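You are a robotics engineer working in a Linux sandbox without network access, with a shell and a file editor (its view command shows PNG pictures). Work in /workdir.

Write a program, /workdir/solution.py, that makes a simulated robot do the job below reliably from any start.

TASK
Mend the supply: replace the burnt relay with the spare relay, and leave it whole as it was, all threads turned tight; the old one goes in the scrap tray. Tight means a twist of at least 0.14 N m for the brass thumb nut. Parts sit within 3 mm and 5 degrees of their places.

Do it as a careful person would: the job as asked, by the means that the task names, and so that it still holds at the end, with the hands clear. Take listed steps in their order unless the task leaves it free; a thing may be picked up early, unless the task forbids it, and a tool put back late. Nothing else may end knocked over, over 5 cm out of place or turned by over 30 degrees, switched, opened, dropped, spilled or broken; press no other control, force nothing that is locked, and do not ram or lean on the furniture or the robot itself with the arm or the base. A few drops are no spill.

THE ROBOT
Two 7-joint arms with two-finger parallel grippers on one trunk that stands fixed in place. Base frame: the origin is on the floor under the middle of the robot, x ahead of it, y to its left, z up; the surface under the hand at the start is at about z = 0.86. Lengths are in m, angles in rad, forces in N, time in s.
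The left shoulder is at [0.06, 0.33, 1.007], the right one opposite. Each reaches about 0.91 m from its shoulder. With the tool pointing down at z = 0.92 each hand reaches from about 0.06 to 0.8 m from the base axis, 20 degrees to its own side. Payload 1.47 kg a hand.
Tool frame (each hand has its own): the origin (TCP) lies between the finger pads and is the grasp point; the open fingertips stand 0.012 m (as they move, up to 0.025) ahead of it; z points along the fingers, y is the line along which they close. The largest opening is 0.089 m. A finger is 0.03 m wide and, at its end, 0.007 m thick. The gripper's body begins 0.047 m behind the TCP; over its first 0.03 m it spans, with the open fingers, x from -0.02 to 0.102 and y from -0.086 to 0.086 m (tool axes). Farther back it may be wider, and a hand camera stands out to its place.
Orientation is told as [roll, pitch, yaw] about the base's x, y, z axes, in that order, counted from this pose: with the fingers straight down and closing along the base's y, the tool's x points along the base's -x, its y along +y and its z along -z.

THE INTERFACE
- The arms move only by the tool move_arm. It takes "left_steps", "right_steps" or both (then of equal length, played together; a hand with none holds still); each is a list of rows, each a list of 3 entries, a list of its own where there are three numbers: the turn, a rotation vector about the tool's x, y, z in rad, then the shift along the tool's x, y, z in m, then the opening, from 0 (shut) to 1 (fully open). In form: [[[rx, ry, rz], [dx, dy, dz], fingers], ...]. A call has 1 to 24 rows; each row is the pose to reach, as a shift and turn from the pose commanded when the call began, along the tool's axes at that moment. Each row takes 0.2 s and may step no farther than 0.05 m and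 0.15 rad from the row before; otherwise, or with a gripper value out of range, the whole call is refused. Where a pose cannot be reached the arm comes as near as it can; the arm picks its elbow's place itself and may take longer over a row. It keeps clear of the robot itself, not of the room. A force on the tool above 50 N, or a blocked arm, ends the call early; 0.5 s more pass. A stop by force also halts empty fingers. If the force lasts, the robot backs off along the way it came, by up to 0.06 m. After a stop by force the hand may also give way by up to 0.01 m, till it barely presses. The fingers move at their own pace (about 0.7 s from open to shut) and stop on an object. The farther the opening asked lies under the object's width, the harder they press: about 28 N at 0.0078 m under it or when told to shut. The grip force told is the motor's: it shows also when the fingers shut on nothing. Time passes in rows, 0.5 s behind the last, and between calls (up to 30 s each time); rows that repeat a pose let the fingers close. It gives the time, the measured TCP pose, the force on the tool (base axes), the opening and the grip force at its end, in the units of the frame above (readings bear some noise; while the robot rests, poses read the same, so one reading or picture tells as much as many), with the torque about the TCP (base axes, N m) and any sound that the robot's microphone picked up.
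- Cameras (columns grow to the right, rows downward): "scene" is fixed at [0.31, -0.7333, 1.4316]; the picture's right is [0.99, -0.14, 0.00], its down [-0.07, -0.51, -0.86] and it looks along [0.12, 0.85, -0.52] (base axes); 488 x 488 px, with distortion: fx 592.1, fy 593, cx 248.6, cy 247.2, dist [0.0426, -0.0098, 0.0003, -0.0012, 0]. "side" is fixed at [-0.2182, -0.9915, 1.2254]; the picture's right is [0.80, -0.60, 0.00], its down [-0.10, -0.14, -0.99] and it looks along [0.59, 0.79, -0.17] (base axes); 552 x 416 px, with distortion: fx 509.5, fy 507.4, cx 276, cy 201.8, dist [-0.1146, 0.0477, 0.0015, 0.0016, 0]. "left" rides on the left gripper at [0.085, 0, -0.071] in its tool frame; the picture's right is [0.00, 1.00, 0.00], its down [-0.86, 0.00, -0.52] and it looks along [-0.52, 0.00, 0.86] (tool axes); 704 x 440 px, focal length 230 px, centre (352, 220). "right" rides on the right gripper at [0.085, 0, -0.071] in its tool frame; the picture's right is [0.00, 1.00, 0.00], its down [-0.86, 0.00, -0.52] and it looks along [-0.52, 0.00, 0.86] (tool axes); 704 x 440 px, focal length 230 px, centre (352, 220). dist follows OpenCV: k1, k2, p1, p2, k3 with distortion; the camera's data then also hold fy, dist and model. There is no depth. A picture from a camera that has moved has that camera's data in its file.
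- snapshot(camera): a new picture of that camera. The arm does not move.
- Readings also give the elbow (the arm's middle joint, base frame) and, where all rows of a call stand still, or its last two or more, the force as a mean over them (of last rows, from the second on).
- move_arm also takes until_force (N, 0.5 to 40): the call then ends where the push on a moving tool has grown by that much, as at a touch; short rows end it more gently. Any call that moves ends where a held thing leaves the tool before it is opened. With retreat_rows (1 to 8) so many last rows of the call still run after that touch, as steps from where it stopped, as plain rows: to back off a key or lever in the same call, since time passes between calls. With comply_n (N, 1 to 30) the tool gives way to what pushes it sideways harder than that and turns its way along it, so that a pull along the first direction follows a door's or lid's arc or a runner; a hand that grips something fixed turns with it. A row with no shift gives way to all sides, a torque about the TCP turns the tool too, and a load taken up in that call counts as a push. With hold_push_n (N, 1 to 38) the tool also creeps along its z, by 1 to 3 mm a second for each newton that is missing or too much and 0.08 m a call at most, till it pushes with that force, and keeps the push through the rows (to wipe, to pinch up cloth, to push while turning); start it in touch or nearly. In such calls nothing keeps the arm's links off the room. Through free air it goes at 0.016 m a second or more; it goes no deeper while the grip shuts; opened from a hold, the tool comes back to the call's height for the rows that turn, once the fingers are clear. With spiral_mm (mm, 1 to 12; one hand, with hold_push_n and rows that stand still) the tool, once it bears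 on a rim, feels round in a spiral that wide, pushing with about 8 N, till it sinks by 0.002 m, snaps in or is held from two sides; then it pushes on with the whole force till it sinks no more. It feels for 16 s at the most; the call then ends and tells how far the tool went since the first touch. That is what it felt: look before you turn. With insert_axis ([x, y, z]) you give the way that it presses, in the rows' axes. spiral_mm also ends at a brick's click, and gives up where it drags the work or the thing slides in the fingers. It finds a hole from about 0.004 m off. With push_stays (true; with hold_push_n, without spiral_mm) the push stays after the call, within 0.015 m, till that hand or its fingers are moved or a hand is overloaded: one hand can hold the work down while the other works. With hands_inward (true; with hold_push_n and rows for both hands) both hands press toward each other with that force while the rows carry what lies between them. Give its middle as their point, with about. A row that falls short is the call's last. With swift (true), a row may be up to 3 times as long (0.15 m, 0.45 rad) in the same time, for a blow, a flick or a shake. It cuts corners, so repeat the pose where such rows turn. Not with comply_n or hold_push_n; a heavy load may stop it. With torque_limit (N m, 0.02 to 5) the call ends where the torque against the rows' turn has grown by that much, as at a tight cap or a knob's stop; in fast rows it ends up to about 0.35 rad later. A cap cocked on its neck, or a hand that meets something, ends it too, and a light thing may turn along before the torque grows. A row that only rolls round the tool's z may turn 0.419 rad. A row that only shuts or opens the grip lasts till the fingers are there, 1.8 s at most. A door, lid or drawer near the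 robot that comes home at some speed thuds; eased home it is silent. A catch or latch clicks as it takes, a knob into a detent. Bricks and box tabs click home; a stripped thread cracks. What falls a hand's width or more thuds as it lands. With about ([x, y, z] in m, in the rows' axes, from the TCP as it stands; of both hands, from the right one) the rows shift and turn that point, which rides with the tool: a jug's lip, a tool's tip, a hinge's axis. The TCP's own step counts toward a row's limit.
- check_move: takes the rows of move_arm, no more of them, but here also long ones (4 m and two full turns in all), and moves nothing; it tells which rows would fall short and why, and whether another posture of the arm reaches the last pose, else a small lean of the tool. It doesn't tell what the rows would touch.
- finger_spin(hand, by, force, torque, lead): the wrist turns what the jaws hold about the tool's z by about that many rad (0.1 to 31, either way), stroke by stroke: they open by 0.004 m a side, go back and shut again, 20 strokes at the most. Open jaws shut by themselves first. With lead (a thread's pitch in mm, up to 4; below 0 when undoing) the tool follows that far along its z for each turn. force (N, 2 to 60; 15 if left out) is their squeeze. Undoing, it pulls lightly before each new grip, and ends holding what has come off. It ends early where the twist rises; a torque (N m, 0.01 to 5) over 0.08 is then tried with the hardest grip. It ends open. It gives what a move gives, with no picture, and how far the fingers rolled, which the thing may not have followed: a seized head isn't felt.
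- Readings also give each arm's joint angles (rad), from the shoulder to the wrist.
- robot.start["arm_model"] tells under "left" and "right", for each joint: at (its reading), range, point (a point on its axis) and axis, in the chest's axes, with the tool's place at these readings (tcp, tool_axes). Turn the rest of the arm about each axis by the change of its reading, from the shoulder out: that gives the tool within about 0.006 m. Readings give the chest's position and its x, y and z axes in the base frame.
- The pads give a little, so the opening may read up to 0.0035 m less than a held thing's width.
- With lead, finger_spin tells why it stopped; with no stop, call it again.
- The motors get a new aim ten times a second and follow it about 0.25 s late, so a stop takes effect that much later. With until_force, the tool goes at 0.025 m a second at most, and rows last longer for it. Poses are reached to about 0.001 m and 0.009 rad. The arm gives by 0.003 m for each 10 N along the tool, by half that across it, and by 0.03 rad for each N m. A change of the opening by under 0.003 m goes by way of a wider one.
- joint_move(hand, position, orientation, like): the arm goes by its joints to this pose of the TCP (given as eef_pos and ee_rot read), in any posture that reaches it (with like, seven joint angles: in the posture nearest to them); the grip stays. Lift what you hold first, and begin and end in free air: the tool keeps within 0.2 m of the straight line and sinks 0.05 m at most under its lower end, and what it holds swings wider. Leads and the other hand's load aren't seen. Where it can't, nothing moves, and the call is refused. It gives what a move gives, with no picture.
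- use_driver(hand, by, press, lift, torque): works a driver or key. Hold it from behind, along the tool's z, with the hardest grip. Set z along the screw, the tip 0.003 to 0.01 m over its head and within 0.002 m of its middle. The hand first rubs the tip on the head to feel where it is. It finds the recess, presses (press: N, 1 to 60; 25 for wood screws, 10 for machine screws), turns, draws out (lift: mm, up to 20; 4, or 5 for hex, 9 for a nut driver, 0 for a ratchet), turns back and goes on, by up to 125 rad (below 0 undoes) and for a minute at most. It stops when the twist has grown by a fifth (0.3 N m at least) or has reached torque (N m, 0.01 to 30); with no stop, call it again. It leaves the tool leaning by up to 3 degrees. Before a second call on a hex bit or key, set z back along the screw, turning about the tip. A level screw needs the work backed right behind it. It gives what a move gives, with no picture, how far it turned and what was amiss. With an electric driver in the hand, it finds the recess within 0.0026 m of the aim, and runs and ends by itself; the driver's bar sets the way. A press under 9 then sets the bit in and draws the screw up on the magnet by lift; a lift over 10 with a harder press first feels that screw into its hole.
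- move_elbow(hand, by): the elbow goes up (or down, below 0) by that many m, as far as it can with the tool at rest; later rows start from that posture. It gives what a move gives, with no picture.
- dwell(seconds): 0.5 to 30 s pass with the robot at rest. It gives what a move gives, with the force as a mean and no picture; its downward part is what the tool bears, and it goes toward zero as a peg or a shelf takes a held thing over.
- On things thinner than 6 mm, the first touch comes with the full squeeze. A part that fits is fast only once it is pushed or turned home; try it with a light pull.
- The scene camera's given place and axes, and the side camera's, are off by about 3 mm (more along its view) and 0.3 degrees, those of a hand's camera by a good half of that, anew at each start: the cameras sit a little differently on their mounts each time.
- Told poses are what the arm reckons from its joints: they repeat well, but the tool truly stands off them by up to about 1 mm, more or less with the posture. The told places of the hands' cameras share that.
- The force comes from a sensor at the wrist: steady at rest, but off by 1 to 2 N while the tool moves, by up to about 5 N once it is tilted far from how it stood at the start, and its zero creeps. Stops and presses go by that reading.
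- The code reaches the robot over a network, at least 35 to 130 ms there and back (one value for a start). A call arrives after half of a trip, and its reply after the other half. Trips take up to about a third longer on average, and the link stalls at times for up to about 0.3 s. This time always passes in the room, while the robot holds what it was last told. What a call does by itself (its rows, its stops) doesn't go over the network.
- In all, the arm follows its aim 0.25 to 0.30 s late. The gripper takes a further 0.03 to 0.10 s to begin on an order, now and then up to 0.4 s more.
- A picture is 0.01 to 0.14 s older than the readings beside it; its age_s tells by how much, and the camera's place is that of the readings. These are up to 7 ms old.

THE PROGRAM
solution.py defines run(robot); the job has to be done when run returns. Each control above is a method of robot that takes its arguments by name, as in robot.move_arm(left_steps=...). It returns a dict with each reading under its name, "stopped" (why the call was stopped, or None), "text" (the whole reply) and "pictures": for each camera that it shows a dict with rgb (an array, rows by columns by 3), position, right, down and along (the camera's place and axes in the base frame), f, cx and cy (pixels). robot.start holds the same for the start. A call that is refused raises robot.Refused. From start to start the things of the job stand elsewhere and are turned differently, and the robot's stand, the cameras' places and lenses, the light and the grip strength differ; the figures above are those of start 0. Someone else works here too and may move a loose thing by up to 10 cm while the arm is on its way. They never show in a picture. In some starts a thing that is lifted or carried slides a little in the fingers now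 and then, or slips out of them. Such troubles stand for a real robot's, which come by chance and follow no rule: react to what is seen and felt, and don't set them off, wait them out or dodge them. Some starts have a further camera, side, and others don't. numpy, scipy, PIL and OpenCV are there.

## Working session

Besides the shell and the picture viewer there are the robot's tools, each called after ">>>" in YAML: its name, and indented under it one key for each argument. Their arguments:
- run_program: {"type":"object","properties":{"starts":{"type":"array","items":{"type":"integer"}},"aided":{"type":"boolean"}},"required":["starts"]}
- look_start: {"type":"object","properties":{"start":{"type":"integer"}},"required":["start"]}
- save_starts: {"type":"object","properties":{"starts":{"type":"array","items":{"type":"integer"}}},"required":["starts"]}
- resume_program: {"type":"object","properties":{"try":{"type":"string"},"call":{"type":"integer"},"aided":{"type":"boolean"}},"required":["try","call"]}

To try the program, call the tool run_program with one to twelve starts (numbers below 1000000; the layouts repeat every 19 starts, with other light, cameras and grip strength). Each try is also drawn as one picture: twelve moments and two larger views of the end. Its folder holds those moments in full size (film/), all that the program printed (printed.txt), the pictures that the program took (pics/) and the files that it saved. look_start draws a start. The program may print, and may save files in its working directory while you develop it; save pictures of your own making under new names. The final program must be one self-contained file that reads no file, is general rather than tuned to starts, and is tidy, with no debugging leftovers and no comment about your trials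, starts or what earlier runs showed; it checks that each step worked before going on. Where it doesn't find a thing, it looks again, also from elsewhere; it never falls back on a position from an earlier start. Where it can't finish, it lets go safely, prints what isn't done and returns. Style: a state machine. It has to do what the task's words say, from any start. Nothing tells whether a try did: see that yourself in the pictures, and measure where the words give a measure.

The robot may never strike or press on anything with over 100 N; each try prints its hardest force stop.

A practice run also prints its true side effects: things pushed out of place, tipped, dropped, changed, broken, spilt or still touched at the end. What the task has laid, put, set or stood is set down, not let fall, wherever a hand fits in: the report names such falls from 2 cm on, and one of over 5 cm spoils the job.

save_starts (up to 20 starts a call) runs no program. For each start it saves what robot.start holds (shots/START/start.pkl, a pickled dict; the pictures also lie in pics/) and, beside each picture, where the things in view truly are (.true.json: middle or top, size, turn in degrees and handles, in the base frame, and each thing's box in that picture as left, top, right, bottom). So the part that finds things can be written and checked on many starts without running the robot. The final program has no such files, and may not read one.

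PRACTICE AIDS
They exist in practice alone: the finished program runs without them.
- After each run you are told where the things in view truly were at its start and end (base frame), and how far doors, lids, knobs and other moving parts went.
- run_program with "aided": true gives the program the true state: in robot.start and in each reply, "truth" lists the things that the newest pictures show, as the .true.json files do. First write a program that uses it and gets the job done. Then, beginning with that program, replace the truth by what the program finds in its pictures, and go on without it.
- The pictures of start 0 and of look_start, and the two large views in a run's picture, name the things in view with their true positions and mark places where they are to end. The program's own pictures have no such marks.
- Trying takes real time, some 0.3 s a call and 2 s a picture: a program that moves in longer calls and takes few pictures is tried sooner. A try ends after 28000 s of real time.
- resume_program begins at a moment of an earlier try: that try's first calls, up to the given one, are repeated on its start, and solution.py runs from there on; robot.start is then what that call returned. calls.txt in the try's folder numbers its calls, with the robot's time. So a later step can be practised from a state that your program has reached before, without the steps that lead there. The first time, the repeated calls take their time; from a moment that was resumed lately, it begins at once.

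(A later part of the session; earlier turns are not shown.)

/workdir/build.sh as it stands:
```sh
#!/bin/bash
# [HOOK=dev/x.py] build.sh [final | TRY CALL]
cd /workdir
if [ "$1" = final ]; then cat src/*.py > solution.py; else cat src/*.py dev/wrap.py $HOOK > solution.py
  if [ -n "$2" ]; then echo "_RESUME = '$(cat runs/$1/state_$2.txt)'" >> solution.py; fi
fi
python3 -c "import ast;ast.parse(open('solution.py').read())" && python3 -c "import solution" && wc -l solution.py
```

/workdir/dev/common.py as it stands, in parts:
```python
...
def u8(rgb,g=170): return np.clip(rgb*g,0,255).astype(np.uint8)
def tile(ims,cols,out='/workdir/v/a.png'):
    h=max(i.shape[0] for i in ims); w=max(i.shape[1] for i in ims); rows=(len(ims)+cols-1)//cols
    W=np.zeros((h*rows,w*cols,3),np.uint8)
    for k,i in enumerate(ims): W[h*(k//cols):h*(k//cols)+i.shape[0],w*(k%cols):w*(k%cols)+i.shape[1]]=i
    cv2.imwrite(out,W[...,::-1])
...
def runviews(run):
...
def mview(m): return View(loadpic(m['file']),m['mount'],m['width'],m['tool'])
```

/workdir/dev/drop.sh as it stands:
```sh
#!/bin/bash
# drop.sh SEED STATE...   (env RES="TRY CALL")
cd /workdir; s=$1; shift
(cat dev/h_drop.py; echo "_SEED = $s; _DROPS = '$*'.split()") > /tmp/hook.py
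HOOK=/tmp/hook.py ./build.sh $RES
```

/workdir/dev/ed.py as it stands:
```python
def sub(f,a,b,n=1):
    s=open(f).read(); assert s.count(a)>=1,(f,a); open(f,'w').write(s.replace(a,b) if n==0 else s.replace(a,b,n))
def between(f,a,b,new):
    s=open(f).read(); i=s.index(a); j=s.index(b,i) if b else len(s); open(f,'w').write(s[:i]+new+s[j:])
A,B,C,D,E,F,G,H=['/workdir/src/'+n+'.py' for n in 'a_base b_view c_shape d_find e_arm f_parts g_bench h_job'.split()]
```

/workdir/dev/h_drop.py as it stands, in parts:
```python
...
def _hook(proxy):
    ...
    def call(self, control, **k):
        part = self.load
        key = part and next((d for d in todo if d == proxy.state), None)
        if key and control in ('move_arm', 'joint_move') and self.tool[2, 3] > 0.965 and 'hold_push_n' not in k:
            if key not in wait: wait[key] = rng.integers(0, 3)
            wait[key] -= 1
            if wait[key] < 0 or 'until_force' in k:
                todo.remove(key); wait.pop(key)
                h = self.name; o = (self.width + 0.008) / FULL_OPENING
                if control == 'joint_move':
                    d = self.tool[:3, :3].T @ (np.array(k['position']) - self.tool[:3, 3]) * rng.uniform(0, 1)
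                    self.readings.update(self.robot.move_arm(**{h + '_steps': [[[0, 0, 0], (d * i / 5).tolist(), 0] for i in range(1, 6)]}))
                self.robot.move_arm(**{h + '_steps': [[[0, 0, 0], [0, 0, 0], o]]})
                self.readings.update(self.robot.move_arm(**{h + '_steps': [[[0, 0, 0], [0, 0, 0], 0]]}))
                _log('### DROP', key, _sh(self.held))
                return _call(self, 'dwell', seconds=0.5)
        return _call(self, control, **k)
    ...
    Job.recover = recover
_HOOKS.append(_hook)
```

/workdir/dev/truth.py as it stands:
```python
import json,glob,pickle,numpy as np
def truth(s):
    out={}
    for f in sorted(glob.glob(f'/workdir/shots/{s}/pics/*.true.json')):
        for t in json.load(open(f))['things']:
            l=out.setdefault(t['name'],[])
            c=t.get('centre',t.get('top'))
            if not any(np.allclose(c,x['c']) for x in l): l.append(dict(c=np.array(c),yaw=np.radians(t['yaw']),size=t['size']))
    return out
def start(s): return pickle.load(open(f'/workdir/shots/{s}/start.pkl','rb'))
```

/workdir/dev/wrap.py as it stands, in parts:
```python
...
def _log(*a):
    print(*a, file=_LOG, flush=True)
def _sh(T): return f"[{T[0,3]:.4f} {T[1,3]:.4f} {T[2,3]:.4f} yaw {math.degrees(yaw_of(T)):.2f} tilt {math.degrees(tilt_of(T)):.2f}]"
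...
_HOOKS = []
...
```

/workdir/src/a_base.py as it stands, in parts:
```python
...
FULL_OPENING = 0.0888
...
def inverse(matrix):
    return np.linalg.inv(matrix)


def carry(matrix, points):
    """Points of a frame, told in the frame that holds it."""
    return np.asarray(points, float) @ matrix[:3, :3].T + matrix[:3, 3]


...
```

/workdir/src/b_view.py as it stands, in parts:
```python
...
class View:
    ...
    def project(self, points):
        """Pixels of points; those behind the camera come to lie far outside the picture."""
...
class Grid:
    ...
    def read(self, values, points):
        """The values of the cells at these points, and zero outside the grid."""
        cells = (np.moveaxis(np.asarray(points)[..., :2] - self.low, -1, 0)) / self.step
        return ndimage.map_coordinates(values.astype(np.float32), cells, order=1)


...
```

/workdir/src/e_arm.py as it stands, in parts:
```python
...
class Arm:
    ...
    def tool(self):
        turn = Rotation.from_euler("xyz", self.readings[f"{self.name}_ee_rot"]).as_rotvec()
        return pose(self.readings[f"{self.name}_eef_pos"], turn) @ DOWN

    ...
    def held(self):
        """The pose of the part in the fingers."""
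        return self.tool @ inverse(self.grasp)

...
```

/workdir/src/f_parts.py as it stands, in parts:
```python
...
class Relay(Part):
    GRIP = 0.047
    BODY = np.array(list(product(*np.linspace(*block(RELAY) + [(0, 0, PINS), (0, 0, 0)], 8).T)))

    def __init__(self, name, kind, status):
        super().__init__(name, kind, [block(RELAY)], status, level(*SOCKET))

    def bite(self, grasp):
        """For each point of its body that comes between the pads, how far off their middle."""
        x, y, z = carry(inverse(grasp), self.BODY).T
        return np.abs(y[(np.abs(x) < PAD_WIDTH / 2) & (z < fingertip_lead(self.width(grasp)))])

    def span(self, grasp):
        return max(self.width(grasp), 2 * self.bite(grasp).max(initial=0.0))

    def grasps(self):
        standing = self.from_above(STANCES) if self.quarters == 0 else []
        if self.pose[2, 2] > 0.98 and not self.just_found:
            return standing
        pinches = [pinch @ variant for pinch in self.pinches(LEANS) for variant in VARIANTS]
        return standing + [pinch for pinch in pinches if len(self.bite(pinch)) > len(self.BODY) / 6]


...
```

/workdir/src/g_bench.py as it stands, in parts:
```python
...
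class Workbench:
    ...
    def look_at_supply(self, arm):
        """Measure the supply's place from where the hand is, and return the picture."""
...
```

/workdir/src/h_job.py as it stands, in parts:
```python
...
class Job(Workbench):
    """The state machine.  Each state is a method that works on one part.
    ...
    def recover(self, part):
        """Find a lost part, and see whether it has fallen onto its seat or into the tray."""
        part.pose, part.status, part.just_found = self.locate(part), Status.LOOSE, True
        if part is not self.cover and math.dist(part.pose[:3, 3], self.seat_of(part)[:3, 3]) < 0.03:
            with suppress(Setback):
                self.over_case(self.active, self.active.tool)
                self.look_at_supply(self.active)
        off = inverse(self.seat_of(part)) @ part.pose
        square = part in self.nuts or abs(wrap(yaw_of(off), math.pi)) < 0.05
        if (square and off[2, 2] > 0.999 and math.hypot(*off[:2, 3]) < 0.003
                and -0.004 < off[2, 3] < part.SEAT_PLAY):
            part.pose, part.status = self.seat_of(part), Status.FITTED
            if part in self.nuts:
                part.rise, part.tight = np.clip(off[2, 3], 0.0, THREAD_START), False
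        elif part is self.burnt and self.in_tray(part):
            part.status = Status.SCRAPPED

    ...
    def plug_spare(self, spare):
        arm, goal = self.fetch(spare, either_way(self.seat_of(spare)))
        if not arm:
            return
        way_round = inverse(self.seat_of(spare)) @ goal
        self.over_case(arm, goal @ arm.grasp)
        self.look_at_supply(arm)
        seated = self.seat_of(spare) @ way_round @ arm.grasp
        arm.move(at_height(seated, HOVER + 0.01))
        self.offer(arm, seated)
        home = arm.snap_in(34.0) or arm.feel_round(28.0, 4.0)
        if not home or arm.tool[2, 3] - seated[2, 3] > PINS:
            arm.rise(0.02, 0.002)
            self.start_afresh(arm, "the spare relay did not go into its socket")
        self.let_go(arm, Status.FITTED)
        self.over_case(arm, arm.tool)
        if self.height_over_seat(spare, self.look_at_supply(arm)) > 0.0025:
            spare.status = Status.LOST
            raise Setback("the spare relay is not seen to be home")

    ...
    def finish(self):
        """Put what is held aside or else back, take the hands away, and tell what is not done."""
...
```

```bash
cd /workdir; cat > /tmp/e4.py <<'E'
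exec(open('/workdir/dev/ed.py').read())
sub(F,'''    GRIP = 0.047
''','''    GRIP, SEAT_PLAY = 0.047, 0.0035
''')
sub(H,"off[2, 2] > 0.999 and","off[2, 2] > 0.997 and")
sub(H,"self.look_at_supply(arm)) > 0.0025:\n            spare","self.look_at_supply(arm)) > spare.SEAT_PLAY:\n            spare")
D_='/workdir/dev/h_drop.py'
between(D_,"        key = part and","                self.robot.move_arm(**{h + '_steps': [[[0, 0, 0], [0, 0, 0], o]]})",'''        key = part and next((d for d in todo if d.rstrip('@') == proxy.state), None)
        if key and control == 'move_arm' and self.tool[2, 3] > 0.965 and 'hold_push_n' not in k:
            h = self.name; rows = k[h + '_steps']; S = inverse(proxy.job.supply)
            ok = [i for i, r in enumerate(rows) if not key.endswith('@') or (np.abs(carry(S @ self.tool, r[1])[:2]) < (0.09, 0.05)).all()]
            if 'until_force' in k: ok = ok[:1]
            if key not in wait: wait[key] = rng.integers(0, 8 if key.endswith('@') else 20)
            n = wait[key]; wait[key] -= len(ok)
            if ok and (wait[key] < 0 or 'until_force' in k):
                todo.remove(key); wait.pop(key); o = (self.width + 0.008) / FULL_OPENING
                self.readings.update(self.robot.move_arm(**{h + '_steps': rows[:ok[min(n, len(ok) - 1)] + 1]}))
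''')
sub(D_,"_log('### DROP', key, _sh(self.held))","_log('### DROP', key, _sh(self.held), np.round(carry(S, self.held[:3, 3]), 3))")
sub(D_,"_HOOKS.append(_hook)","""    if any(d.endswith('@') for d in _DROPS):
        def stop(self, part): self.finish(); raise _Stop
        Job.fit_cover = stop
_HOOKS.append(_hook)""")
E
python3 /tmp/e4.py; dev/drop.sh 1 SCRAP_RELAY@ PLUG_SPARE@
```

```text
2293 solution.py
```

>>> run_program:
  starts: [90,91,92,93,94,95,96,97]
  aided: true

```text
start 90: the program ran to its end; ended at 741 s after 398 calls; force stops 0; side effects: none; picture: runs/043_start90/film.png
truly, at the start (base frame, m): bench supply case middle [0.503, 0.031, 0.898], turned -68.0 degrees; supply cover middle [0.51, 0.033, 0.935], turned -68.0 degrees; spare relay middle [0.492, -0.117, 0.881], turned 98.0 degrees; brass thumb nut middle [0.479, 0.113, 0.933], turned -68.0 degrees; brass thumb nut middle [0.542, -0.047, 0.933], turned -68.0 degrees; scrap top [0.449, 0.23, 0.864], turned -90.0 degrees; scrap tray middle [0.449, 0.23, 0.875], turned -90.0 degrees
truly, at the end (base frame, m): bench supply case middle [0.501, 0.03, 0.898], turned -69.0 degrees; supply cover middle [0.4, -0.252, 0.871], turned -38.0 degrees; spare relay middle [0.521, -0.001, 0.895], turned 110.0 degrees; brass thumb nut middle [0.374, -0.062, 0.866], turned 98.0 degrees; brass thumb nut middle [0.357, 0.018, 0.866], turned -132.0 degrees; burnt relay middle [0.448, 0.23, 0.885], turned -45.0 degrees; scrap top [0.449, 0.23, 0.864], turned -90.0 degrees; scrap tray middle [0.449, 0.23, 0.875], turned -90.0 degrees
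t=385.3 PLUG_SPARE: the spare relay slipped out of the fingers.
t=402.8   ->LOOS tilt 180/180 z0.891 err 3
t=486.6   ->LOOS tilt 180/180 z0.881 err 4
t=565.9   ->LOOS tilt 90/90 z0.87 err 3
t=643.9   ->LOOS tilt 0/0 z0.881 err 3
t=741.4 Not done: the cover is not on; a thumb nut is not tight.

start 91: the program ran to its end; ended at 636 s after 353 calls; force stops 0; side effects: none; picture: runs/043_start91/film.png
truly, at the start (base frame, m): bench supply case middle [0.465, -0.158, 0.898], turned -51.0 degrees; supply cover middle [0.471, -0.153, 0.935], turned -51.0 degrees; spare relay middle [0.434, -0.361, 0.881], turned -58.0 degrees; brass thumb nut middle [0.417, -0.086, 0.933], turned -51.0 degrees; brass thumb nut middle [0.526, -0.219, 0.933], turned -51.0 degrees; burnt relay middle [0.494, -0.18, 0.894], turned -51.0 degrees; scrap top [0.449, 0.13, 0.864], turned -90.0 degrees; scrap tray middle [0.449, 0.13, 0.875], turned -90.0 degrees
truly, at the end (base frame, m): bench supply case middle [0.465, -0.158, 0.898], turned -51.0 degrees; supply cover middle [0.453, -0.495, 0.871], turned -158.0 degrees; spare relay middle [0.488, -0.234, 0.88], turned -54.0 degrees; brass thumb nut middle [0.374, -0.285, 0.866], turned 65.0 degrees; brass thumb nut middle [0.358, -0.381, 0.866], turned 167.0 degrees; burnt relay middle [0.45, 0.131, 0.885], turned 0.0 degrees; scrap top [0.449, 0.13, 0.864], turned -90.0 degrees
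t=356.1 PLUG_SPARE: the spare relay slipped out of the fingers.
t=376.9   ->LOOS tilt 96/90 z0.88 err 6
t=424.0 PLUG_SPARE: the fingers did not close on the spare relay.
t=446.2   ->LOOS tilt 90/90 z0.88 err 6
t=492.7 PLUG_SPARE: the fingers did not close on the spare relay.
t=519.1   ->LOOS tilt 62/90 z0.88 err 6
t=556.8 PLUG_SPARE: the spare relay has moved out of this hand's reach.
t=577.4 PLUG_SPARE: the fingers did not close on the spare relay.
t=600.9   ->LOOS tilt 91/90 z0.88 err 12
t=636.1 Not done: the spare relay is not plugged in; the cover is not on; a thumb nut is not tight.

start 92: the program ran to its end; ended at 1309 s after 607 calls; force stops 0; side effects: none; picture: runs/043_start92/film.png
truly, at the start (base frame, m): bench supply case middle [0.528, 0.025, 0.898], turned -60.0 degrees; supply cover middle [0.535, 0.029, 0.935], turned -60.0 degrees; spare relay middle [0.619, -0.222, 0.881], turned -117.0 degrees; brass thumb nut middle [0.492, 0.103, 0.933], turned -60.0 degrees; brass thumb nut middle [0.577, -0.046, 0.933], turned -60.0 degrees; burnt relay middle [0.552, -0.003, 0.894], turned -60.0 degrees; scrap top [0.499, 0.33, 0.864], turned -90.0 degrees; scrap tray middle [0.499, 0.33, 0.875], turned -90.0 degrees
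truly, at the end (base frame, m): bench supply case middle [0.526, 0.025, 0.898], turned -62.0 degrees; supply cover middle [0.471, -0.253, 0.871], turned -80.0 degrees; spare relay middle [0.54, -0.059, 0.88], turned 118.0 degrees; brass thumb nut middle [0.406, 0.178, 0.866], turned 114.0 degrees; brass thumb nut middle [0.422, -0.078, 0.866], turned -147.0 degrees; burnt relay middle [0.501, 0.333, 0.885], turned 135.0 degrees; scrap top [0.499, 0.33, 0.864], turned -90.0 degrees; scrap tray middle [0.499, 0.33, 0.875], turned -90.0 degrees
t=332.0 SCRAP_RELAY: the burnt relay slipped out of the fingers.
t=353.8   ->LOOS tilt 175/9 z0.892 err 6
t=464.7 PLUG_SPARE: the spare relay slipped out of the fingers.
t=486.4   ->LOOS tilt 104/90 z0.88 err 4
t=536.4 PLUG_SPARE: the fingers did not close on the spare relay.
t=554.6   ->LOOS tilt 110/90 z0.88 err 4
t=605.7 PLUG_SPARE: the fingers did not close on the spare relay.
t=962.4   ->LOST tilt 110/89 z0.88 err 33
t=962.4 RECOVER: the spare relay is nowhere to be seen.
t=1271.3   ->LOST tilt 110/89 z0.88 err 33
t=1271.3 RECOVER: the spare relay is nowhere to be seen.
t=1309.0 Not done: the spare relay is not plugged in; the cover is not on; a thumb nut is not tight.

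start 93: the program ran to its end; ended at 741 s after 394 calls; force stops 0; side effects: none; picture: runs/043_start93/film.png
truly, at the start (base frame, m): bench supply case middle [0.543, -0.058, 0.898], turned -111.0 degrees; supply cover middle [0.55, -0.061, 0.935], turned -111.0 degrees; spare relay middle [0.579, -0.277, 0.881], turned -13.0 degrees; brass thumb nut middle [0.581, 0.019, 0.933], turned -111.0 degrees; brass thumb nut middle [0.519, -0.142, 0.933], turned -111.0 degrees; burnt relay middle [0.537, -0.095, 0.894], turned -111.0 degrees; scrap top [0.499, 0.23, 0.864], turned -90.0 degrees; scrap tray middle [0.499, 0.23, 0.875], turned -90.0 degrees
truly, at the end (base frame, m): bench supply case middle [0.542, -0.058, 0.898], turned -111.0 degrees; supply cover middle [0.456, -0.302, 0.871], turned -86.0 degrees; spare relay middle [0.537, -0.094, 0.894], turned 69.0 degrees; brass thumb nut middle [0.423, 0.05, 0.866], turned 105.0 degrees; brass thumb nut middle [0.405, -0.03, 0.866], turned -81.0 degrees; burnt relay middle [0.498, 0.229, 0.874], turned -118.0 degrees; scrap top [0.499, 0.23, 0.864], turned -90.0 degrees; scrap tray middle [0.499, 0.23, 0.875], turned -90.0 degrees
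t=328.1 SCRAP_RELAY: the burnt relay slipped out of the fingers.
t=353.1   ->LOOS tilt 90/90 z0.88 err 5
t=469.7 PLUG_SPARE: the spare relay slipped out of the fingers.
t=487.9   ->LOOS tilt 90/90 z0.92 err 4
t=576.9   ->LOOS tilt 90/90 z0.87 err 3
t=652.3   ->LOOS tilt 0/0 z0.881 err 3
t=741.4 Not done: the cover is not on; a thumb nut is not tight.

start 94: the program ran to its end; ended at 681 s after 369 calls; force stops 0; side effects: none; picture: runs/043_start94/film.png
truly, at the start (base frame, m): bench supply case middle [0.48, -0.033, 0.898], turned -80.0 degrees; supply cover middle [0.488, -0.031, 0.935], turned -80.0 degrees; spare relay middle [0.418, -0.2, 0.881], turned 167.0 degrees; brass thumb nut middle [0.473, 0.053, 0.933], turned -80.0 degrees; brass thumb nut middle [0.503, -0.116, 0.933], turned -80.0 degrees; scrap top [0.399, 0.18, 0.864], turned -90.0 degrees; scrap tray middle [0.399, 0.18, 0.875], turned -90.0 degrees; supply leaflet middle [0.763, 0.047, 0.993], turned -79.0 degrees
truly, at the end (base frame, m): bench supply case middle [0.479, -0.033, 0.898], turned -80.0 degrees; supply cover middle [0.486, -0.336, 0.871], turned -137.0 degrees; spare relay middle [0.493, -0.067, 0.895], turned -80.0 degrees; brass thumb nut middle [0.325, -0.014, 0.866], turned 107.0 degrees; brass thumb nut middle [0.341, -0.126, 0.866], turned -147.0 degrees; burnt relay middle [0.397, 0.182, 0.885], turned -45.0 degrees; scrap top [0.399, 0.18, 0.864], turned -90.0 degrees; scrap tray middle [0.399, 0.18, 0.875], turned -90.0 degrees
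t=333.6 PLUG_SPARE: the spare relay is not where it was.
t=351.4   ->LOOS tilt 0/0 z0.881 err 3
t=415.6 PLUG_SPARE: the spare relay slipped out of the fingers.
t=433.3   ->LOOS tilt 90/90 z0.909 err 3
t=522.1   ->LOOS tilt 90/90 z0.874 err 2
t=595.9   ->LOOS tilt 0/0 z0.881 err 3
t=681.3 Not done: the cover is not on; a thumb nut is not tight.

start 95: the program ran to its end; ended at 972 s after 462 calls; force stops 0; side effects: none; picture: runs/043_start95/film.png
truly, at the start (base frame, m): bench supply case middle [0.492, -0.072, 0.898], turned -112.0 degrees; supply cover middle [0.499, -0.075, 0.935], turned -112.0 degrees; spare relay middle [0.47, -0.222, 0.881], turned 164.0 degrees; brass thumb nut middle [0.531, 0.005, 0.933], turned -112.0 degrees; brass thumb nut middle [0.467, -0.155, 0.933], turned -112.0 degrees; burnt relay middle [0.486, -0.108, 0.894], turned -112.0 degrees; scrap top [0.399, 0.13, 0.864], turned -90.0 degrees; scrap tray middle [0.399, 0.13, 0.875], turned -90.0 degrees; supply leaflet middle [0.746, 0.048, 0.993], turned -91.0 degrees
truly, at the end (base frame, m): bench supply case middle [0.424, -0.109, 0.898], turned -126.0 degrees; supply cover middle [0.487, -0.4, 0.871], turned -146.0 degrees; spare relay middle [0.552, 0.097, 0.87], turned -25.0 degrees; brass thumb nut middle [0.341, -0.03, 0.866], turned 104.0 degrees; brass thumb nut middle [0.358, -0.222, 0.866], turned -101.0 degrees; burnt relay middle [0.4, 0.126, 0.885], turned 1.0 degrees; scrap top [0.4, 0.129, 0.864], turned -90.0 degrees
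t=309.1 SCRAP_RELAY: the burnt relay slipped out of the fingers.
t=331.6   ->LOOS tilt 168/12 z0.892 err 3
t=436.0 PLUG_SPARE: the spare relay slipped out of the fingers.
t=454.4   ->LOOS tilt 90/90 z0.88 err 3
t=542.2   ->LOOS tilt 90/90 z0.87 err 4
t=596.6 TURN_UP: the supply was not where the left camera looked for it.
t=688.7   ->LOOS tilt 90/90 z0.87 err 2
t=729.2 TURN_UP: something bars the way to the spare relay.
t=749.4   ->LOOS tilt 90/90 z0.87 err 2
t=789.6 TURN_UP: something bars the way to the spare relay.
t=809.9   ->LOOS tilt 90/90 z0.87 err 2
t=850.0 TURN_UP: something bars the way to the spare relay.
t=870.2   ->LOOS tilt 90/90 z0.87 err 2
t=910.7 TURN_UP: something bars the way to the spare relay.
t=930.8   ->LOOS tilt 90/90 z0.87 err 2
t=972.0 Not done: the spare relay is not plugged in; the cover is not on; a thumb nut is not tight.

start 96: the program ran to its end; ended at 936 s after 493 calls; force stops 0; side effects: none; picture: runs/043_start96/film.png
truly, at the start (base frame, m): bench supply case middle [0.553, 0.047, 0.898], turned -97.0 degrees; supply cover middle [0.561, 0.046, 0.935], turned -97.0 degrees; spare relay middle [0.547, 0.198, 0.881], turned -158.0 degrees; brass thumb nut middle [0.571, 0.132, 0.933], turned -97.0 degrees; brass thumb nut middle [0.551, -0.039, 0.933], turned -97.0 degrees; scrap top [0.449, 0.33, 0.864], turned -90.0 degrees; scrap tray middle [0.449, 0.33, 0.875], turned -90.0 degrees
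truly, at the end (base frame, m): bench supply case middle [0.553, 0.048, 0.898], turned -97.0 degrees; supply cover middle [0.534, -0.223, 0.871], turned -123.0 degrees; spare relay middle [0.557, 0.011, 0.894], turned -97.0 degrees; brass thumb nut middle [0.406, 0.163, 0.866], turned 30.0 degrees; brass thumb nut middle [0.406, -0.095, 0.866], turned -88.0 degrees; burnt relay middle [0.45, 0.32, 0.874], turned -58.0 degrees; scrap top [0.449, 0.33, 0.864], turned -90.0 degrees; scrap tray middle [0.449, 0.33, 0.875], turned -90.0 degrees
t=336.5 SCRAP_RELAY: the burnt relay slipped out of the fingers.
t=357.4   ->LOOS tilt 124/28 z0.892 err 7
t=462.8 PLUG_SPARE: the spare relay slipped out of the fingers.
t=483.4   ->LOOS tilt 90/90 z0.884 err 3
t=534.3 PLUG_SPARE: the fingers did not close on the spare relay.
t=629.9   ->LOOS tilt 90/90 z0.884 err 3
t=680.0 PLUG_SPARE: the fingers did not close on the spare relay.
t=698.4   ->LOOS tilt 90/90 z0.884 err 3
t=778.1   ->LOOS tilt 90/90 z0.874 err 3
t=851.5   ->LOOS tilt 0/0 z0.881 err 3
t=936.4 Not done: the cover is not on; a thumb nut is not tight.

start 97: the program ran to its end; ended at 610 s after 336 calls; force stops 0; side effects: none; picture: runs/043_start97/film.png
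truly, at the start (base frame, m): bench supply case middle [0.64, -0.042, 0.898], turned -104.0 degrees; supply cover middle [0.647, -0.044, 0.935], turned -104.0 degrees; spare relay middle [0.674, -0.328, 0.881], turned -143.0 degrees; brass thumb nut middle [0.668, 0.039, 0.933], turned -104.0 degrees; brass thumb nut middle [0.627, -0.128, 0.933], turned -104.0 degrees; scrap top [0.599, 0.18, 0.864], turned -90.0 degrees; scrap tray middle [0.599, 0.18, 0.875], turned -90.0 degrees
truly, at the end (base frame, m): bench supply case middle [0.638, -0.042, 0.898], turned -104.0 degrees; supply cover middle [0.534, -0.335, 0.871], turned -90.0 degrees; spare relay middle [0.638, -0.079, 0.894], turned -105.0 degrees; brass thumb nut middle [0.518, 0.048, 0.866], turned 27.0 degrees; brass thumb nut middle [0.502, -0.03, 0.866], turned -86.0 degrees; burnt relay middle [0.594, 0.174, 0.885], turned 135.0 degrees; scrap top [0.599, 0.18, 0.864], turned -90.0 degrees
t=354.0 SCRAP_RELAY: the burnt relay slipped out of the fingers.
t=387.8   ->LOOS tilt 180/180 z0.891 err 4
t=506.2 PLUG_SPARE: the spare relay slipped out of the fingers.
t=561.4   ->LOOS tilt 20/20 z0.898 err 3
t=609.8 Not done: the cover is not on; a thumb nut is not tight.
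```

```bash
cd /workdir; cat > /tmp/p2.py <<'E'
exec(open('/workdir/dev/common.py').read())
ims=[]
for run in sys.argv[2:]:
  ms=[m for m in runviews(run) if m['state']=='RECOVER' and m['part']==sys.argv[1]][1:5]
  for m in ms:
    v=mview(m); c=v.project(np.array([m['truth'][sys.argv[1]][0][0]]))[0].astype(int)
    im=u8(np.maximum(v.rgb,0)**0.7); im=np.pad(im,((100,100),(100,100),(0,0)))[c[1]+100-55:c[1]+155,c[0]+100-55:c[0]+155]
    ims.append(cv2.resize(im,None,fx=3,fy=3,interpolation=cv2.INTER_CUBIC))
tile(ims,4)
E
python3 /tmp/p2.py 'spare relay' 043_start91 043_start92 043_start96; for s in 91 92 96; do grep -n "DROP\|lying_at\|locate \|grasp spare\|near THE_SPARE\|did not close\|'o': 0.0.*'n': 1\|'n': 1, 'rz': 0.0, 'd': .0.0, 0.0, 0.0., 'o': 0.0" runs/043_start$s/log.txt | sed -n '/DROP PLUG/,$p' | cut -c1-200 | head -24; done
```

```text
240:### DROP PLUG_SPARE@ [0.4667 -0.1746 0.9620 yaw 128.40 tilt 0.36] [ 0.014 -0.018  0.102]
258:    lying_at s=0.67 n=198
260:    locate spare relay -> [0.4802 -0.2194 0.8872 yaw -51.73 tilt 84.44] centre [ 0.4654 -0.2007  0.8849] axis [-0.62  0.78 -0.1 ]
263:    grasp spare relay right [0.0249 0.0083 0.0248 yaw 68.50 tilt 90.00] clear 13.1
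267:    near THE_SPARE from [0.4802 -0.2194 0.8872 yaw -51.73 tilt 84.44] -> [0.4746 -0.2220 0.8872 yaw -54.96 tilt 84.44] s=0.90 n=25 d=0.26
271:    near THE_SPARE from [0.4746 -0.2220 0.8872 yaw -54.96 tilt 84.44] -> [0.4731 -0.2216 0.8872 yaw -56.09 tilt 84.44] s=0.80 n=22 d=0.29
277:  250 t=421.9 move_ r {'n': 1, 'rz': 0.0, 'd': [0.0, 0.0, 0.0], 'o': 0.0} p=[0.4657, -0.1938, 0.9102] r=[-0.096, -0.005, 0.593] F=[-1.3, -0.3, 4.0] M=[-0.02, -0.04, -0.01] w=0.0356 g=27.6
280:PLUG_SPARE: the fingers did not close on the spare relay.
294:    lying_at s=0.68 n=199
296:    locate spare relay -> [0.4808 -0.2228 0.8855 yaw -54.06 tilt 90.00] centre [ 0.4667 -0.2033  0.8855] axis [-0.59  0.81 -0.  ]
299:    grasp spare relay right [0.0244 0.0090 0.0270 yaw 90.00 tilt 78.54] clear 10.7
303:    near THE_SPARE from [0.4808 -0.2228 0.8855 yaw -54.06 tilt 90.00] -> [0.4754 -0.2236 0.8855 yaw -53.74 tilt 90.00] s=0.77 n=24 d=0.28
307:    near THE_SPARE from [0.4754 -0.2236 0.8855 yaw -53.74 tilt 90.00] -> [0.4747 -0.2247 0.8855 yaw -54.33 tilt 90.00] s=0.83 n=25 d=0.25
312:  282 t=490.2 move_ r {'n': 1, 'rz': 0.0, 'd': [0.0, 0.0, 0.0], 'o': 0.0} p=[0.4662, -0.1963, 0.914] r=[-0.206, -0.002, 0.623] F=[-0.5, -0.5, 1.0] M=[-0.02, -0.02, 0.01] w=0.0 g=22.8
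316:PLUG_SPARE: the fingers did not close on the spare relay.
332:    lying_at s=0.61 n=186
334:    locate spare relay -> [0.4726 -0.2080 0.8748 yaw -155.84 tilt 62.36] centre [ 0.4838 -0.2261  0.8859] axis [ 0.46 -0.75  0.46]
337:    grasp spare relay right [-0.0072 -0.0308 0.0226 yaw -176.54 tilt 78.54] clear 5.4
341:    near THE_SPARE from [0.4726 -0.2080 0.8748 yaw -155.84 tilt 62.36] -> [0.4748 -0.2072 0.8748 yaw -168.28 tilt 62.36] s=0.73 n=29 d=0.28
345:    near THE_SPARE from [0.4748 -0.2072 0.8748 yaw -168.28 tilt 62.36] -> [0.4738 -0.2067 0.8748 yaw -167.79 tilt 62.36] s=0.76 n=31 d=0.26
348:    grasp spare relay right [-0.0072 -0.0308 0.0226 yaw 3.46 tilt 78.54] clear 2.9
353:    near THE_SPARE from [0.4738 -0.2067 0.8748 yaw -167.79 tilt 62.36] -> NONE
357:    near THE_SPARE from [0.4738 -0.2067 0.8748 yaw -167.79 tilt 62.36] -> NONE
362:  326 t=575.0 move_ r {'n': 1, 'rz': 0.0, 'd': [0.0, 0.0, 0.0], 'o': 0.0} p=[0.4846, -0.2082, 0.9139] r=[0.288, 0.002, -2.801] F=[-0.1, 1.3, 3.3] M=[-0.01, -0.05, 0.01] w=0.0 g=22.2
289:### DROP PLUG_SPARE@ [0.5453 -0.0071 0.9606 yaw -68.31 tilt 0.23] [ 0.035 -0.007  0.101]
305:    lying_at s=0.73 n=184
307:    locate spare relay -> [0.5467 -0.0476 0.8880 yaw 114.46 tilt 76.49] centre [ 0.5647 -0.0328  0.8824] axis [ 0.75  0.62 -0.23]
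310:    grasp spare relay right [-0.0017 -0.0276 0.0237 yaw 176.46 tilt 78.54] clear 8.6
314:    near THE_SPARE from [0.5467 -0.0476 0.8880 yaw 114.46 tilt 76.49] -> NONE
317:    near THE_SPARE from [0.5467 -0.0476 0.8880 yaw 114.46 tilt 76.49] -> NONE
322:  296 t=534.2 move_ r {'n': 1, 'rz': 0.0, 'd': [0.0, 0.0, 0.0], 'o': 0.0} p=[0.5696, -0.0287, 0.9112] r=[-0.037, -0.002, -0.885] F=[-0.6, 0.5, 2.7] M=[-0.12, -0.04, 0.0] w=0.0352 g=27.4
325:PLUG_SPARE: the fingers did not close on the spare relay.
339:    lying_at s=0.64 n=178
341:    locate spare relay -> [0.5462 -0.0507 0.8918 yaw -38.73 tilt 70.41] centre [ 0.5636 -0.0362  0.8838] axis [ 0.72  0.6  -0.34]
344:    grasp spare relay right [0.0108 0.0296 0.0239 yaw -7.55 tilt 78.54] clear 10.6
348:    near THE_SPARE from [0.5462 -0.0507 0.8918 yaw -38.73 tilt 70.41] -> [0.5402 -0.0437 0.8918 yaw -52.93 tilt 70.41] s=0.65 n=55 d=0.23
352:    near THE_SPARE from [0.5402 -0.0437 0.8918 yaw -52.93 tilt 70.41] -> NONE
357:  328 t=602.8 move_ r {'n': 1, 'rz': 0.0, 'd': [0.0, 0.0, 0.0], 'o': 0.0} p=[0.5637, -0.0173, 0.9135] r=[-0.153, -0.188, -1.056] F=[-0.6, 0.5, 3.4] M=[-0.06, -0.09, 0.02] w=0.0 g=21.8
360:PLUG_SPARE: the fingers did not close on the spare relay.
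376:    lying_at NONE
393:    lying_at NONE
410:    lying_at NONE
429:    lying_at NONE
445:    lying_at NONE
467:    lying_at NONE
482:    lying_at NONE
499:    lying_at NONE
530:    lying_at NONE
291:### DROP PLUG_SPARE@ [0.5443 0.0482 0.9618 yaw 69.93 tilt 0.40] [-0.001 -0.017  0.102]
307:    lying_at s=0.93 n=180
309:    locate spare relay -> [0.5173 0.0532 0.8838 yaw -16.70 tilt 90.00] centre [0.5412 0.0552 0.8838] axis [1.   0.08 0.  ]
312:    grasp spare relay left [0.0205 -0.0196 0.0270 yaw 11.46 tilt 78.54] clear 4.7
316:    near THE_SPARE from [0.5173 0.0532 0.8838 yaw -16.70 tilt 90.00] -> [0.5172 0.0534 0.8838 yaw -16.76 tilt 90.00] s=0.96 n=45 d=0.20
320:    near THE_SPARE from [0.5172 0.0534 0.8838 yaw -16.76 tilt 90.00] -> [0.5171 0.0532 0.8838 yaw -16.99 tilt 90.00] s=0.84 n=50 d=0.19
325:  301 t=532.0 move_ l {'n': 1, 'rz': 0.0, 'd': [0.0, 0.0, 0.0], 'o': 0.0} p=[0.5458, 0.0348, 0.9038] r=[-0.197, 0.201, -1.491] F=[0.0, -0.7, -0.1] M=[0.12, 0.01, -0.03] w=0.0439 g=27.3 el=0.211
328:PLUG_SPARE: the fingers did not close on the spare relay.
344:    lying_at NONE
369:    lying_at s=0.92 n=195
371:    locate spare relay -> [0.5615 0.0574 0.8840 yaw 25.43 tilt 90.00] centre [0.5376 0.0564 0.884 ] axis [-1.   -0.04 -0.  ]
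374:    grasp spare relay right [0.0180 0.0129 0.0210 yaw 180.00 tilt 78.54] clear 1.3
378:    near THE_SPARE from [0.5615 0.0574 0.8840 yaw 25.43 tilt 90.00] -> [0.5611 0.0578 0.8840 yaw 25.93 tilt 90.00] s=0.95 n=47 d=0.18
382:    near THE_SPARE from [0.5611 0.0578 0.8840 yaw 25.93 tilt 90.00] -> [0.5614 0.0580 0.8840 yaw 25.28 tilt 90.00] s=0.93 n=43 d=0.18
387:  367 t=677.1 move_ r {'n': 1, 'rz': 0.0, 'd': [0.0, 0.0, 0.0], 'o': 0.0} p=[0.5412, 0.0398, 0.899] r=[-0.204, 0.002, -1.534] F=[1.1, 1.2, 3.9] M=[0.02, -0.05, -0.06] w=0.0447 g=27.4
390:PLUG_SPARE: the fingers did not close on the spare relay.
404:    lying_at s=0.88 n=193
406:    locate spare relay -> [0.5585 0.0578 0.8838 yaw 140.89 tilt 90.00] centre [0.5345 0.0567 0.8838] axis [-1.   -0.04  0.  ]
409:    grasp spare relay right [0.0000 -0.0272 0.0330 yaw 90.00 tilt 90.00] clear -0.9
413:    near THE_SPARE from [0.5585 0.0578 0.8838 yaw 140.89 tilt 90.00] -> [0.5587 0.0583 0.8838 yaw 141.40 tilt 90.00] s=0.96 n=56 d=0.23
416:    near THE_SPARE from [0.5587 0.0583 0.8838 yaw 141.40 tilt 90.00] -> [0.5587 0.0581 0.8838 yaw 141.38 tilt 90.00] s=0.94 n=56 d=0.23
421:  398 t=742.2 move_ r {'n': 1, 'rz': 0.0, 'd': [0.0, 0.0, 0.0], 'o': 0.0} p=[0.5263, 0.0574, 0.9128] r=[-0.002, 0.002, -3.086] F=[-1.0, 1.4, 2.9] M=[0.09, -0.1, -0.01] w=0.0208 g=27.5
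445:    lying_at s=0.78 n=224
447:    locate spare relay -> [0.4058 0.0679 0.8738 yaw 109.41 tilt 90.00] centre [0.3902 0.0497 0.8738] axis [-0.65 -0.76 -0.  ]
```

View /workdir/v/a.png

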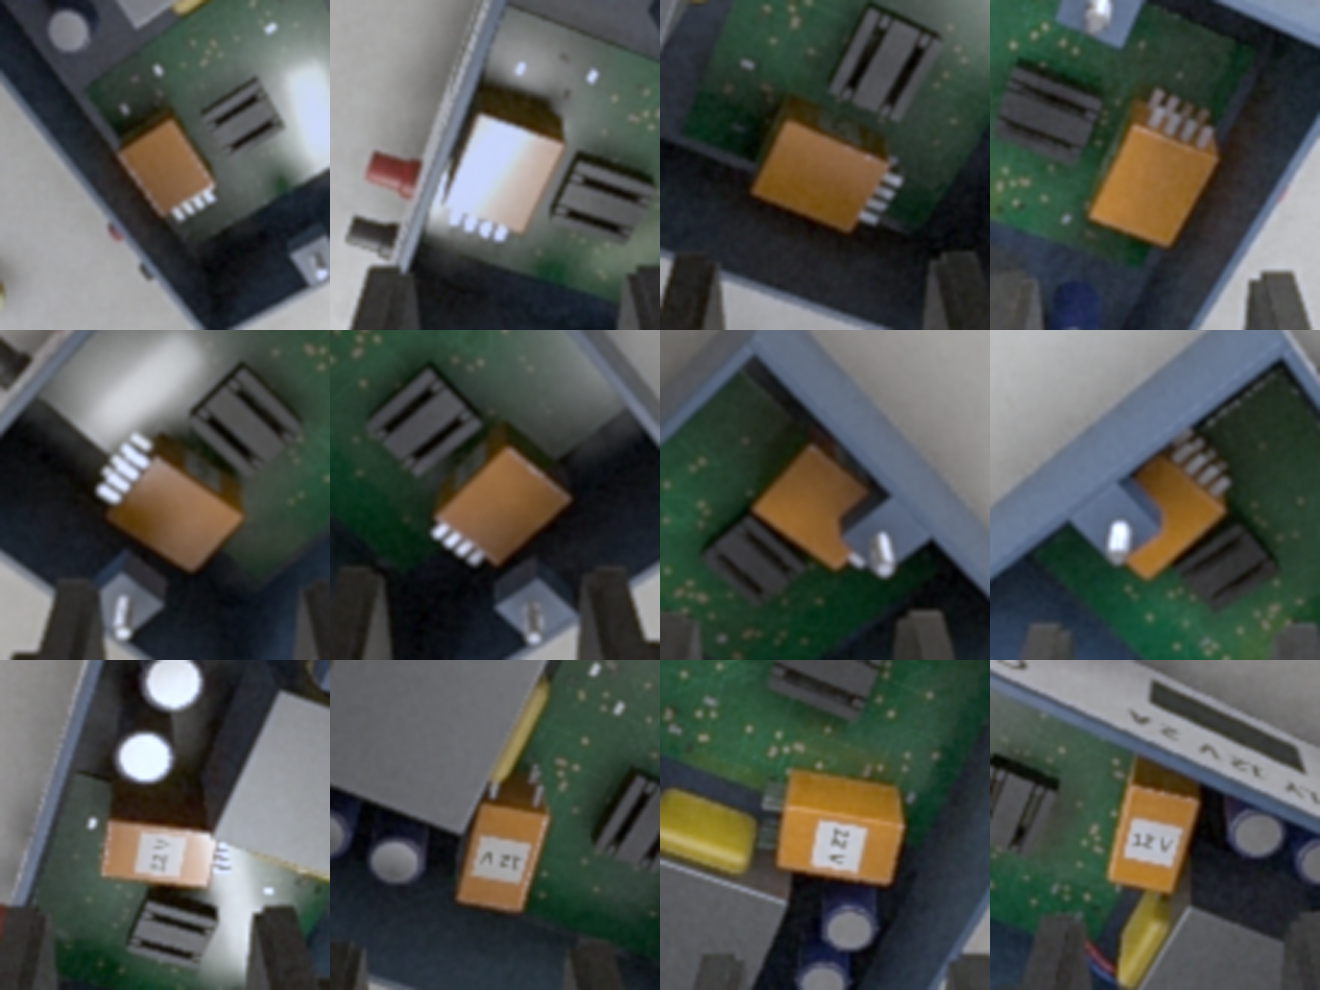

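```bash
cd /workdir; sed -n 1,200p src/d_find.py
```

```text
# -------------------------------------------------------------- finding parts

AREA = ((0.15, -0.75), (0.95, 0.60))    # the part of the room that is searched


def hue(rgb):
    """Red less green and green less blue, each against the brightness."""
    total = rgb.sum(-1) / 3 + 0.08
    return (rgb[..., 0] - rgb[..., 1]) / total, (rgb[..., 1] - rgb[..., 2]) / total


def is_orange(rgb):
    red, yellow = hue(rgb)
    least = np.clip(0.46 - 0.3 * rgb[..., 0], 0.0, 0.22)        # in strong light it looks yellow
    return (red > least) & (yellow > 0.22) & (red < 2.2 * yellow) & (rgb[..., 0] > 0.25)


def is_brass(rgb):
    red, yellow = hue(rgb)
    return (yellow > 0.25) & (red < 0.9 * yellow) & (red > -0.15)


def is_red(rgb):
    red, yellow = hue(rgb)
    return (red > 0.6) & (yellow < 0.3 * red)


def is_green(rgb):
    red, yellow = hue(rgb)
    return (red < -0.15) & (yellow > 0.05)


def is_case(rgb):
    red, yellow = hue(rgb)
    return (red < -0.12) & (red + yellow < -0.25) | is_green(rgb)


def is_dark(rgb):
    """Darker than what lies round it, and more than a thin line."""
    grey = rgb.mean(-1)
    return ndimage.binary_opening(grey < 0.75 * ndimage.grey_closing(grey, 21), iterations=2)


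def is_scorched(rgb):
    red, yellow = hue(rgb)
    brown = (red > 0.04) & (yellow > -0.03) & (red > 0.4 * yellow) & (rgb[..., 2] < 0.45)
    return brown & ~is_red(rgb)


def patches(colour, height, least, most, closing=3):
    """A finder of the middles and long directions of a colour's patches, by their area in m^2."""
    def find(view, z):
        grid = Grid(*AREA, 0.002)
        rgb, valid = view.from_above(grid, z + height)
        mask = cv2.morphologyEx((colour(rgb) & valid).astype(np.uint8), cv2.MORPH_CLOSE,
                                np.ones((closing, closing), np.uint8))
        found = []
        for outline in cv2.findContours(mask, cv2.RETR_EXTERNAL, cv2.CHAIN_APPROX_NONE)[0]:
            area = (cv2.contourArea(outline) + len(outline) / 2) * grid.step ** 2
            if least < area < most:
                box = cv2.boxPoints(cv2.minAreaRect(outline))[:, ::-1] * grid.step + grid.low
                side = max(box[1] - box[0], box[2] - box[1], key=np.linalg.norm)
                found.append((area, *box.mean(0), math.atan2(side[1], side[0])))
        return [patch[1:] for patch in sorted(found, reverse=True)[:8]]
    return find


def slot_patterns(view, z):
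    """The places where the picture looks most like the cover's slots."""
    grid = Grid(*AREA, 0.002)
    rgb, valid = view.from_above(grid, z + COVER[2])
    grey = rgb.mean(2)
    closed = cv2.morphologyEx(grey, cv2.MORPH_CLOSE, np.ones((5, 5), np.uint8))
    lines = (np.minimum((closed - grey) / (closed + 0.15), 0.2) * valid).astype(np.float32)
    patch = Grid((-0.11, -0.11), (0.111, 0.111), grid.step).points
    peaks = []
    for yaw in np.arange(0, math.pi, 0.05):
        x = np.abs(patch @ (math.cos(yaw), math.sin(yaw)))
        y = np.abs(patch @ (-math.sin(yaw), math.cos(yaw)))
        field = (x < 0.072) & (y > 0.018) & (y < 0.054)
        slots = (np.clip(1.25 - np.abs(wrap(x, 0.01)) / 0.002, 0, 1)
                 * (np.abs(x - 0.035) < 0.02) * (np.abs(y - 0.036) < 0.014))
        pattern = (slots - slots[field].mean()) * field
        score = cv2.filter2D(lines, -1, pattern.astype(np.float32))
        cell = np.unravel_index(np.argmax(score), score.shape)
        peaks.append((score[cell], *grid.points[cell], yaw))
    return [peak[1:] for peak in sorted(peaks, reverse=True)[:4]]


def pins_down(views, relay):
    """A relay's pose, turned end for end if need be: its top is plain, the other end rough."""
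    face = Grid((-0.007, -0.010), (0.0071, 0.0101), 0.001).points.reshape(-1, 2)
    smooth = np.column_stack([np.ones(len(face)), face, face ** 2, face.prod(1)])

    def objection(where):
        total = float(SPARE_SHAPE.bottom(where) < BENCH - 0.003)
        top = carry(where, raised(face, RELAY[2]))
        for view in views:
            pixels, sight = view.project(top), view.camera[:3, 3] - top.mean(0)
            facing = sight @ where[:3, 2] / np.linalg.norm(sight)
            if facing > 0.2 and view.sees(pixels).all() and not view.hides(top).any():
                colours = sample(view.rgb, pixels)
                rest = colours - smooth @ np.linalg.lstsq(smooth, colours, rcond=None)[0]
                total += facing * (rest.std() / (colours.mean() + 0.1) - 0.05)
        return total

    return min(relay, relay @ pose((0, 0, PINS + RELAY[2]), (math.pi, 0, 0)), key=objection)


class Kind:
    """How a kind of part is found: by rough hints, and then by its edges."""

    def __init__(self, shape, hints, slack, swing, support, lies=()):
        self.shape, self.hints, self.slack, self.swing = shape, hints, slack, swing
        self.support, self.lies = support, [shape.lie(*lie) for lie in lies]

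    def near(self, view, where, radius, swing, play=ON_A_LEVEL):
        """The part close to where it is thought to be, or None."""
        fit = self.shape.fit([view], self.shape.search([view], where, radius, swing), play)
        enough = fit.seen > 0.15 * len(self.shape.edges.point)
        return fit if enough and fit.support > self.support else None

    def anywhere(self, view, z):
        """All that looks like the part standing at this height."""
        fits = (self.near(view, level(x, y, z, yaw), self.slack, self.swing)
                for x, y, yaw in self.hints(view, z))
        return [fit for fit in fits if fit]

    def agreed(self, views, z):
        """The places at which at least two of the pictures show the part, best first."""
        found = [(fit, k) for k, view in enumerate(views) for fit in self.anywhere(view, z)]
        found.sort(key=lambda entry: entry[0].doubt / entry[0].support ** 3)
        places = []
        for fit, _ in found:
            witnesses = {k for other, k in found if apart(other.pose, fit.pose) < 0.018}
            if len(witnesses) > 1 and all(apart(fit.pose, place) > 0.02 for place in places):
                places.append(fit.pose)
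        return places

    def spots(self, views):
        """The points in space at which the hints in several pictures meet, surest first."""
        rays, z = [], BENCH + 0.02
        for view in views:
            eye = view.camera[:3, 3]
            ways = [(x, y, z + self.shape.centre[2]) - eye for x, y, _ in self.hints(view, z)]
            rays += [(eye, np.eye(3) - np.outer(way, way) / (way @ way)) for way in ways]

        def crossing(bundle):
            firmness = sum(across for _, across in bundle)
            if np.linalg.eigvalsh(firmness)[0] < 0.015:
                return np.zeros(3)
            return np.linalg.solve(firmness, sum(across @ eye for eye, across in bundle))

        def passing(point):
            return [(eye, across) for eye, across in rays
                    if np.linalg.norm(across @ (point - eye)) < 0.7 * self.slack]

        spots = []
        bundles = [passing(crossing(pair)) for pair in combinations(rays, 2)]
        for bundle in sorted(bundles, key=len, reverse=True):
            spot = crossing(bundle) if len(bundle) > 1 else np.zeros(3)
            new = all(math.dist(spot, other) > 0.02 for other in spots)
            if new and -0.005 < spot[2] - BENCH < 0.105:
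                spots.append(spot)
        return spots

    def lying_at(self, views, spot):
        """The best fit to pictures from several sides, whichever way up the part lies, or None."""
        closer = [other for other in self.spots(views) if math.dist(other, spot) < 0.03]
        spot = min(closer, key=lambda other: math.dist(other, spot), default=spot)
        guesses = [shifted(lie, *(spot - carry(lie, self.shape.centre) + z * UP))
                   for lie in self.lies for z in (-0.005, 0.0, 0.005)]
        return self.best_of(views, guesses, 0.7 * self.slack, math.pi)

    def best_of(self, views, guesses, radius, swing):
        def evidence(fit):
            return (fit.support - 0.4) * fit.seen

        shape = self.shape
        fits = [shape.fit(views, shape.search(views, guess, radius, swing), ANY_WAY)
                for guess in guesses]
        best = max((shape.fit(views, fit.pose, ANY_WAY) for fit in sorted(fits, key=evidence)[-4:]),
                   key=evidence)
        enough = best.seen > 0.4 * len(shape.edges.point)
        return best if enough and best.support > self.support else None


# How a part may lie: by how many quarter turns it is tipped, and its spin before that.
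RELAY_LIES = [(0, 0)] + [(tip / 3, spin * math.pi / 4) for tip in (1, 2, 3) for spin in range(4)]
NUT_LIES = [(tip / 2, 0) for tip in range(5)]
COVER_LIES = [(0, 0)] + [(tip / 4, spin * math.pi / 4) for tip in (1, 2) for spin in range(4)]

THE_COVER = Kind(COVER_SHAPE, slot_patterns, 0.006, 0.04, 0.6)
THE_HANDLE = Kind(HANDLE_SHAPE, patches(is_dark, 0.013, 5e-4, 4e-3), 0.01, 0.3, 0.6, COVER_LIES)
THE_CASE = Kind(CASE_SHAPE, patches(is_case, 0.055, 0.008, 0.05, 7), 0.03, 0.3, 0.6)
THE_TRAY = Kind(TRAY_SHAPE, patches(is_red, 0.025, 0.005, 0.03), 0.02, 0.25, 0.5)
THE_SPARE, THE_BURNT = (
    Kind(shape, patches(colour, 0.024, 2e-4, 3e-3), 0.012, math.pi / 2, 0.6, RELAY_LIES)
```

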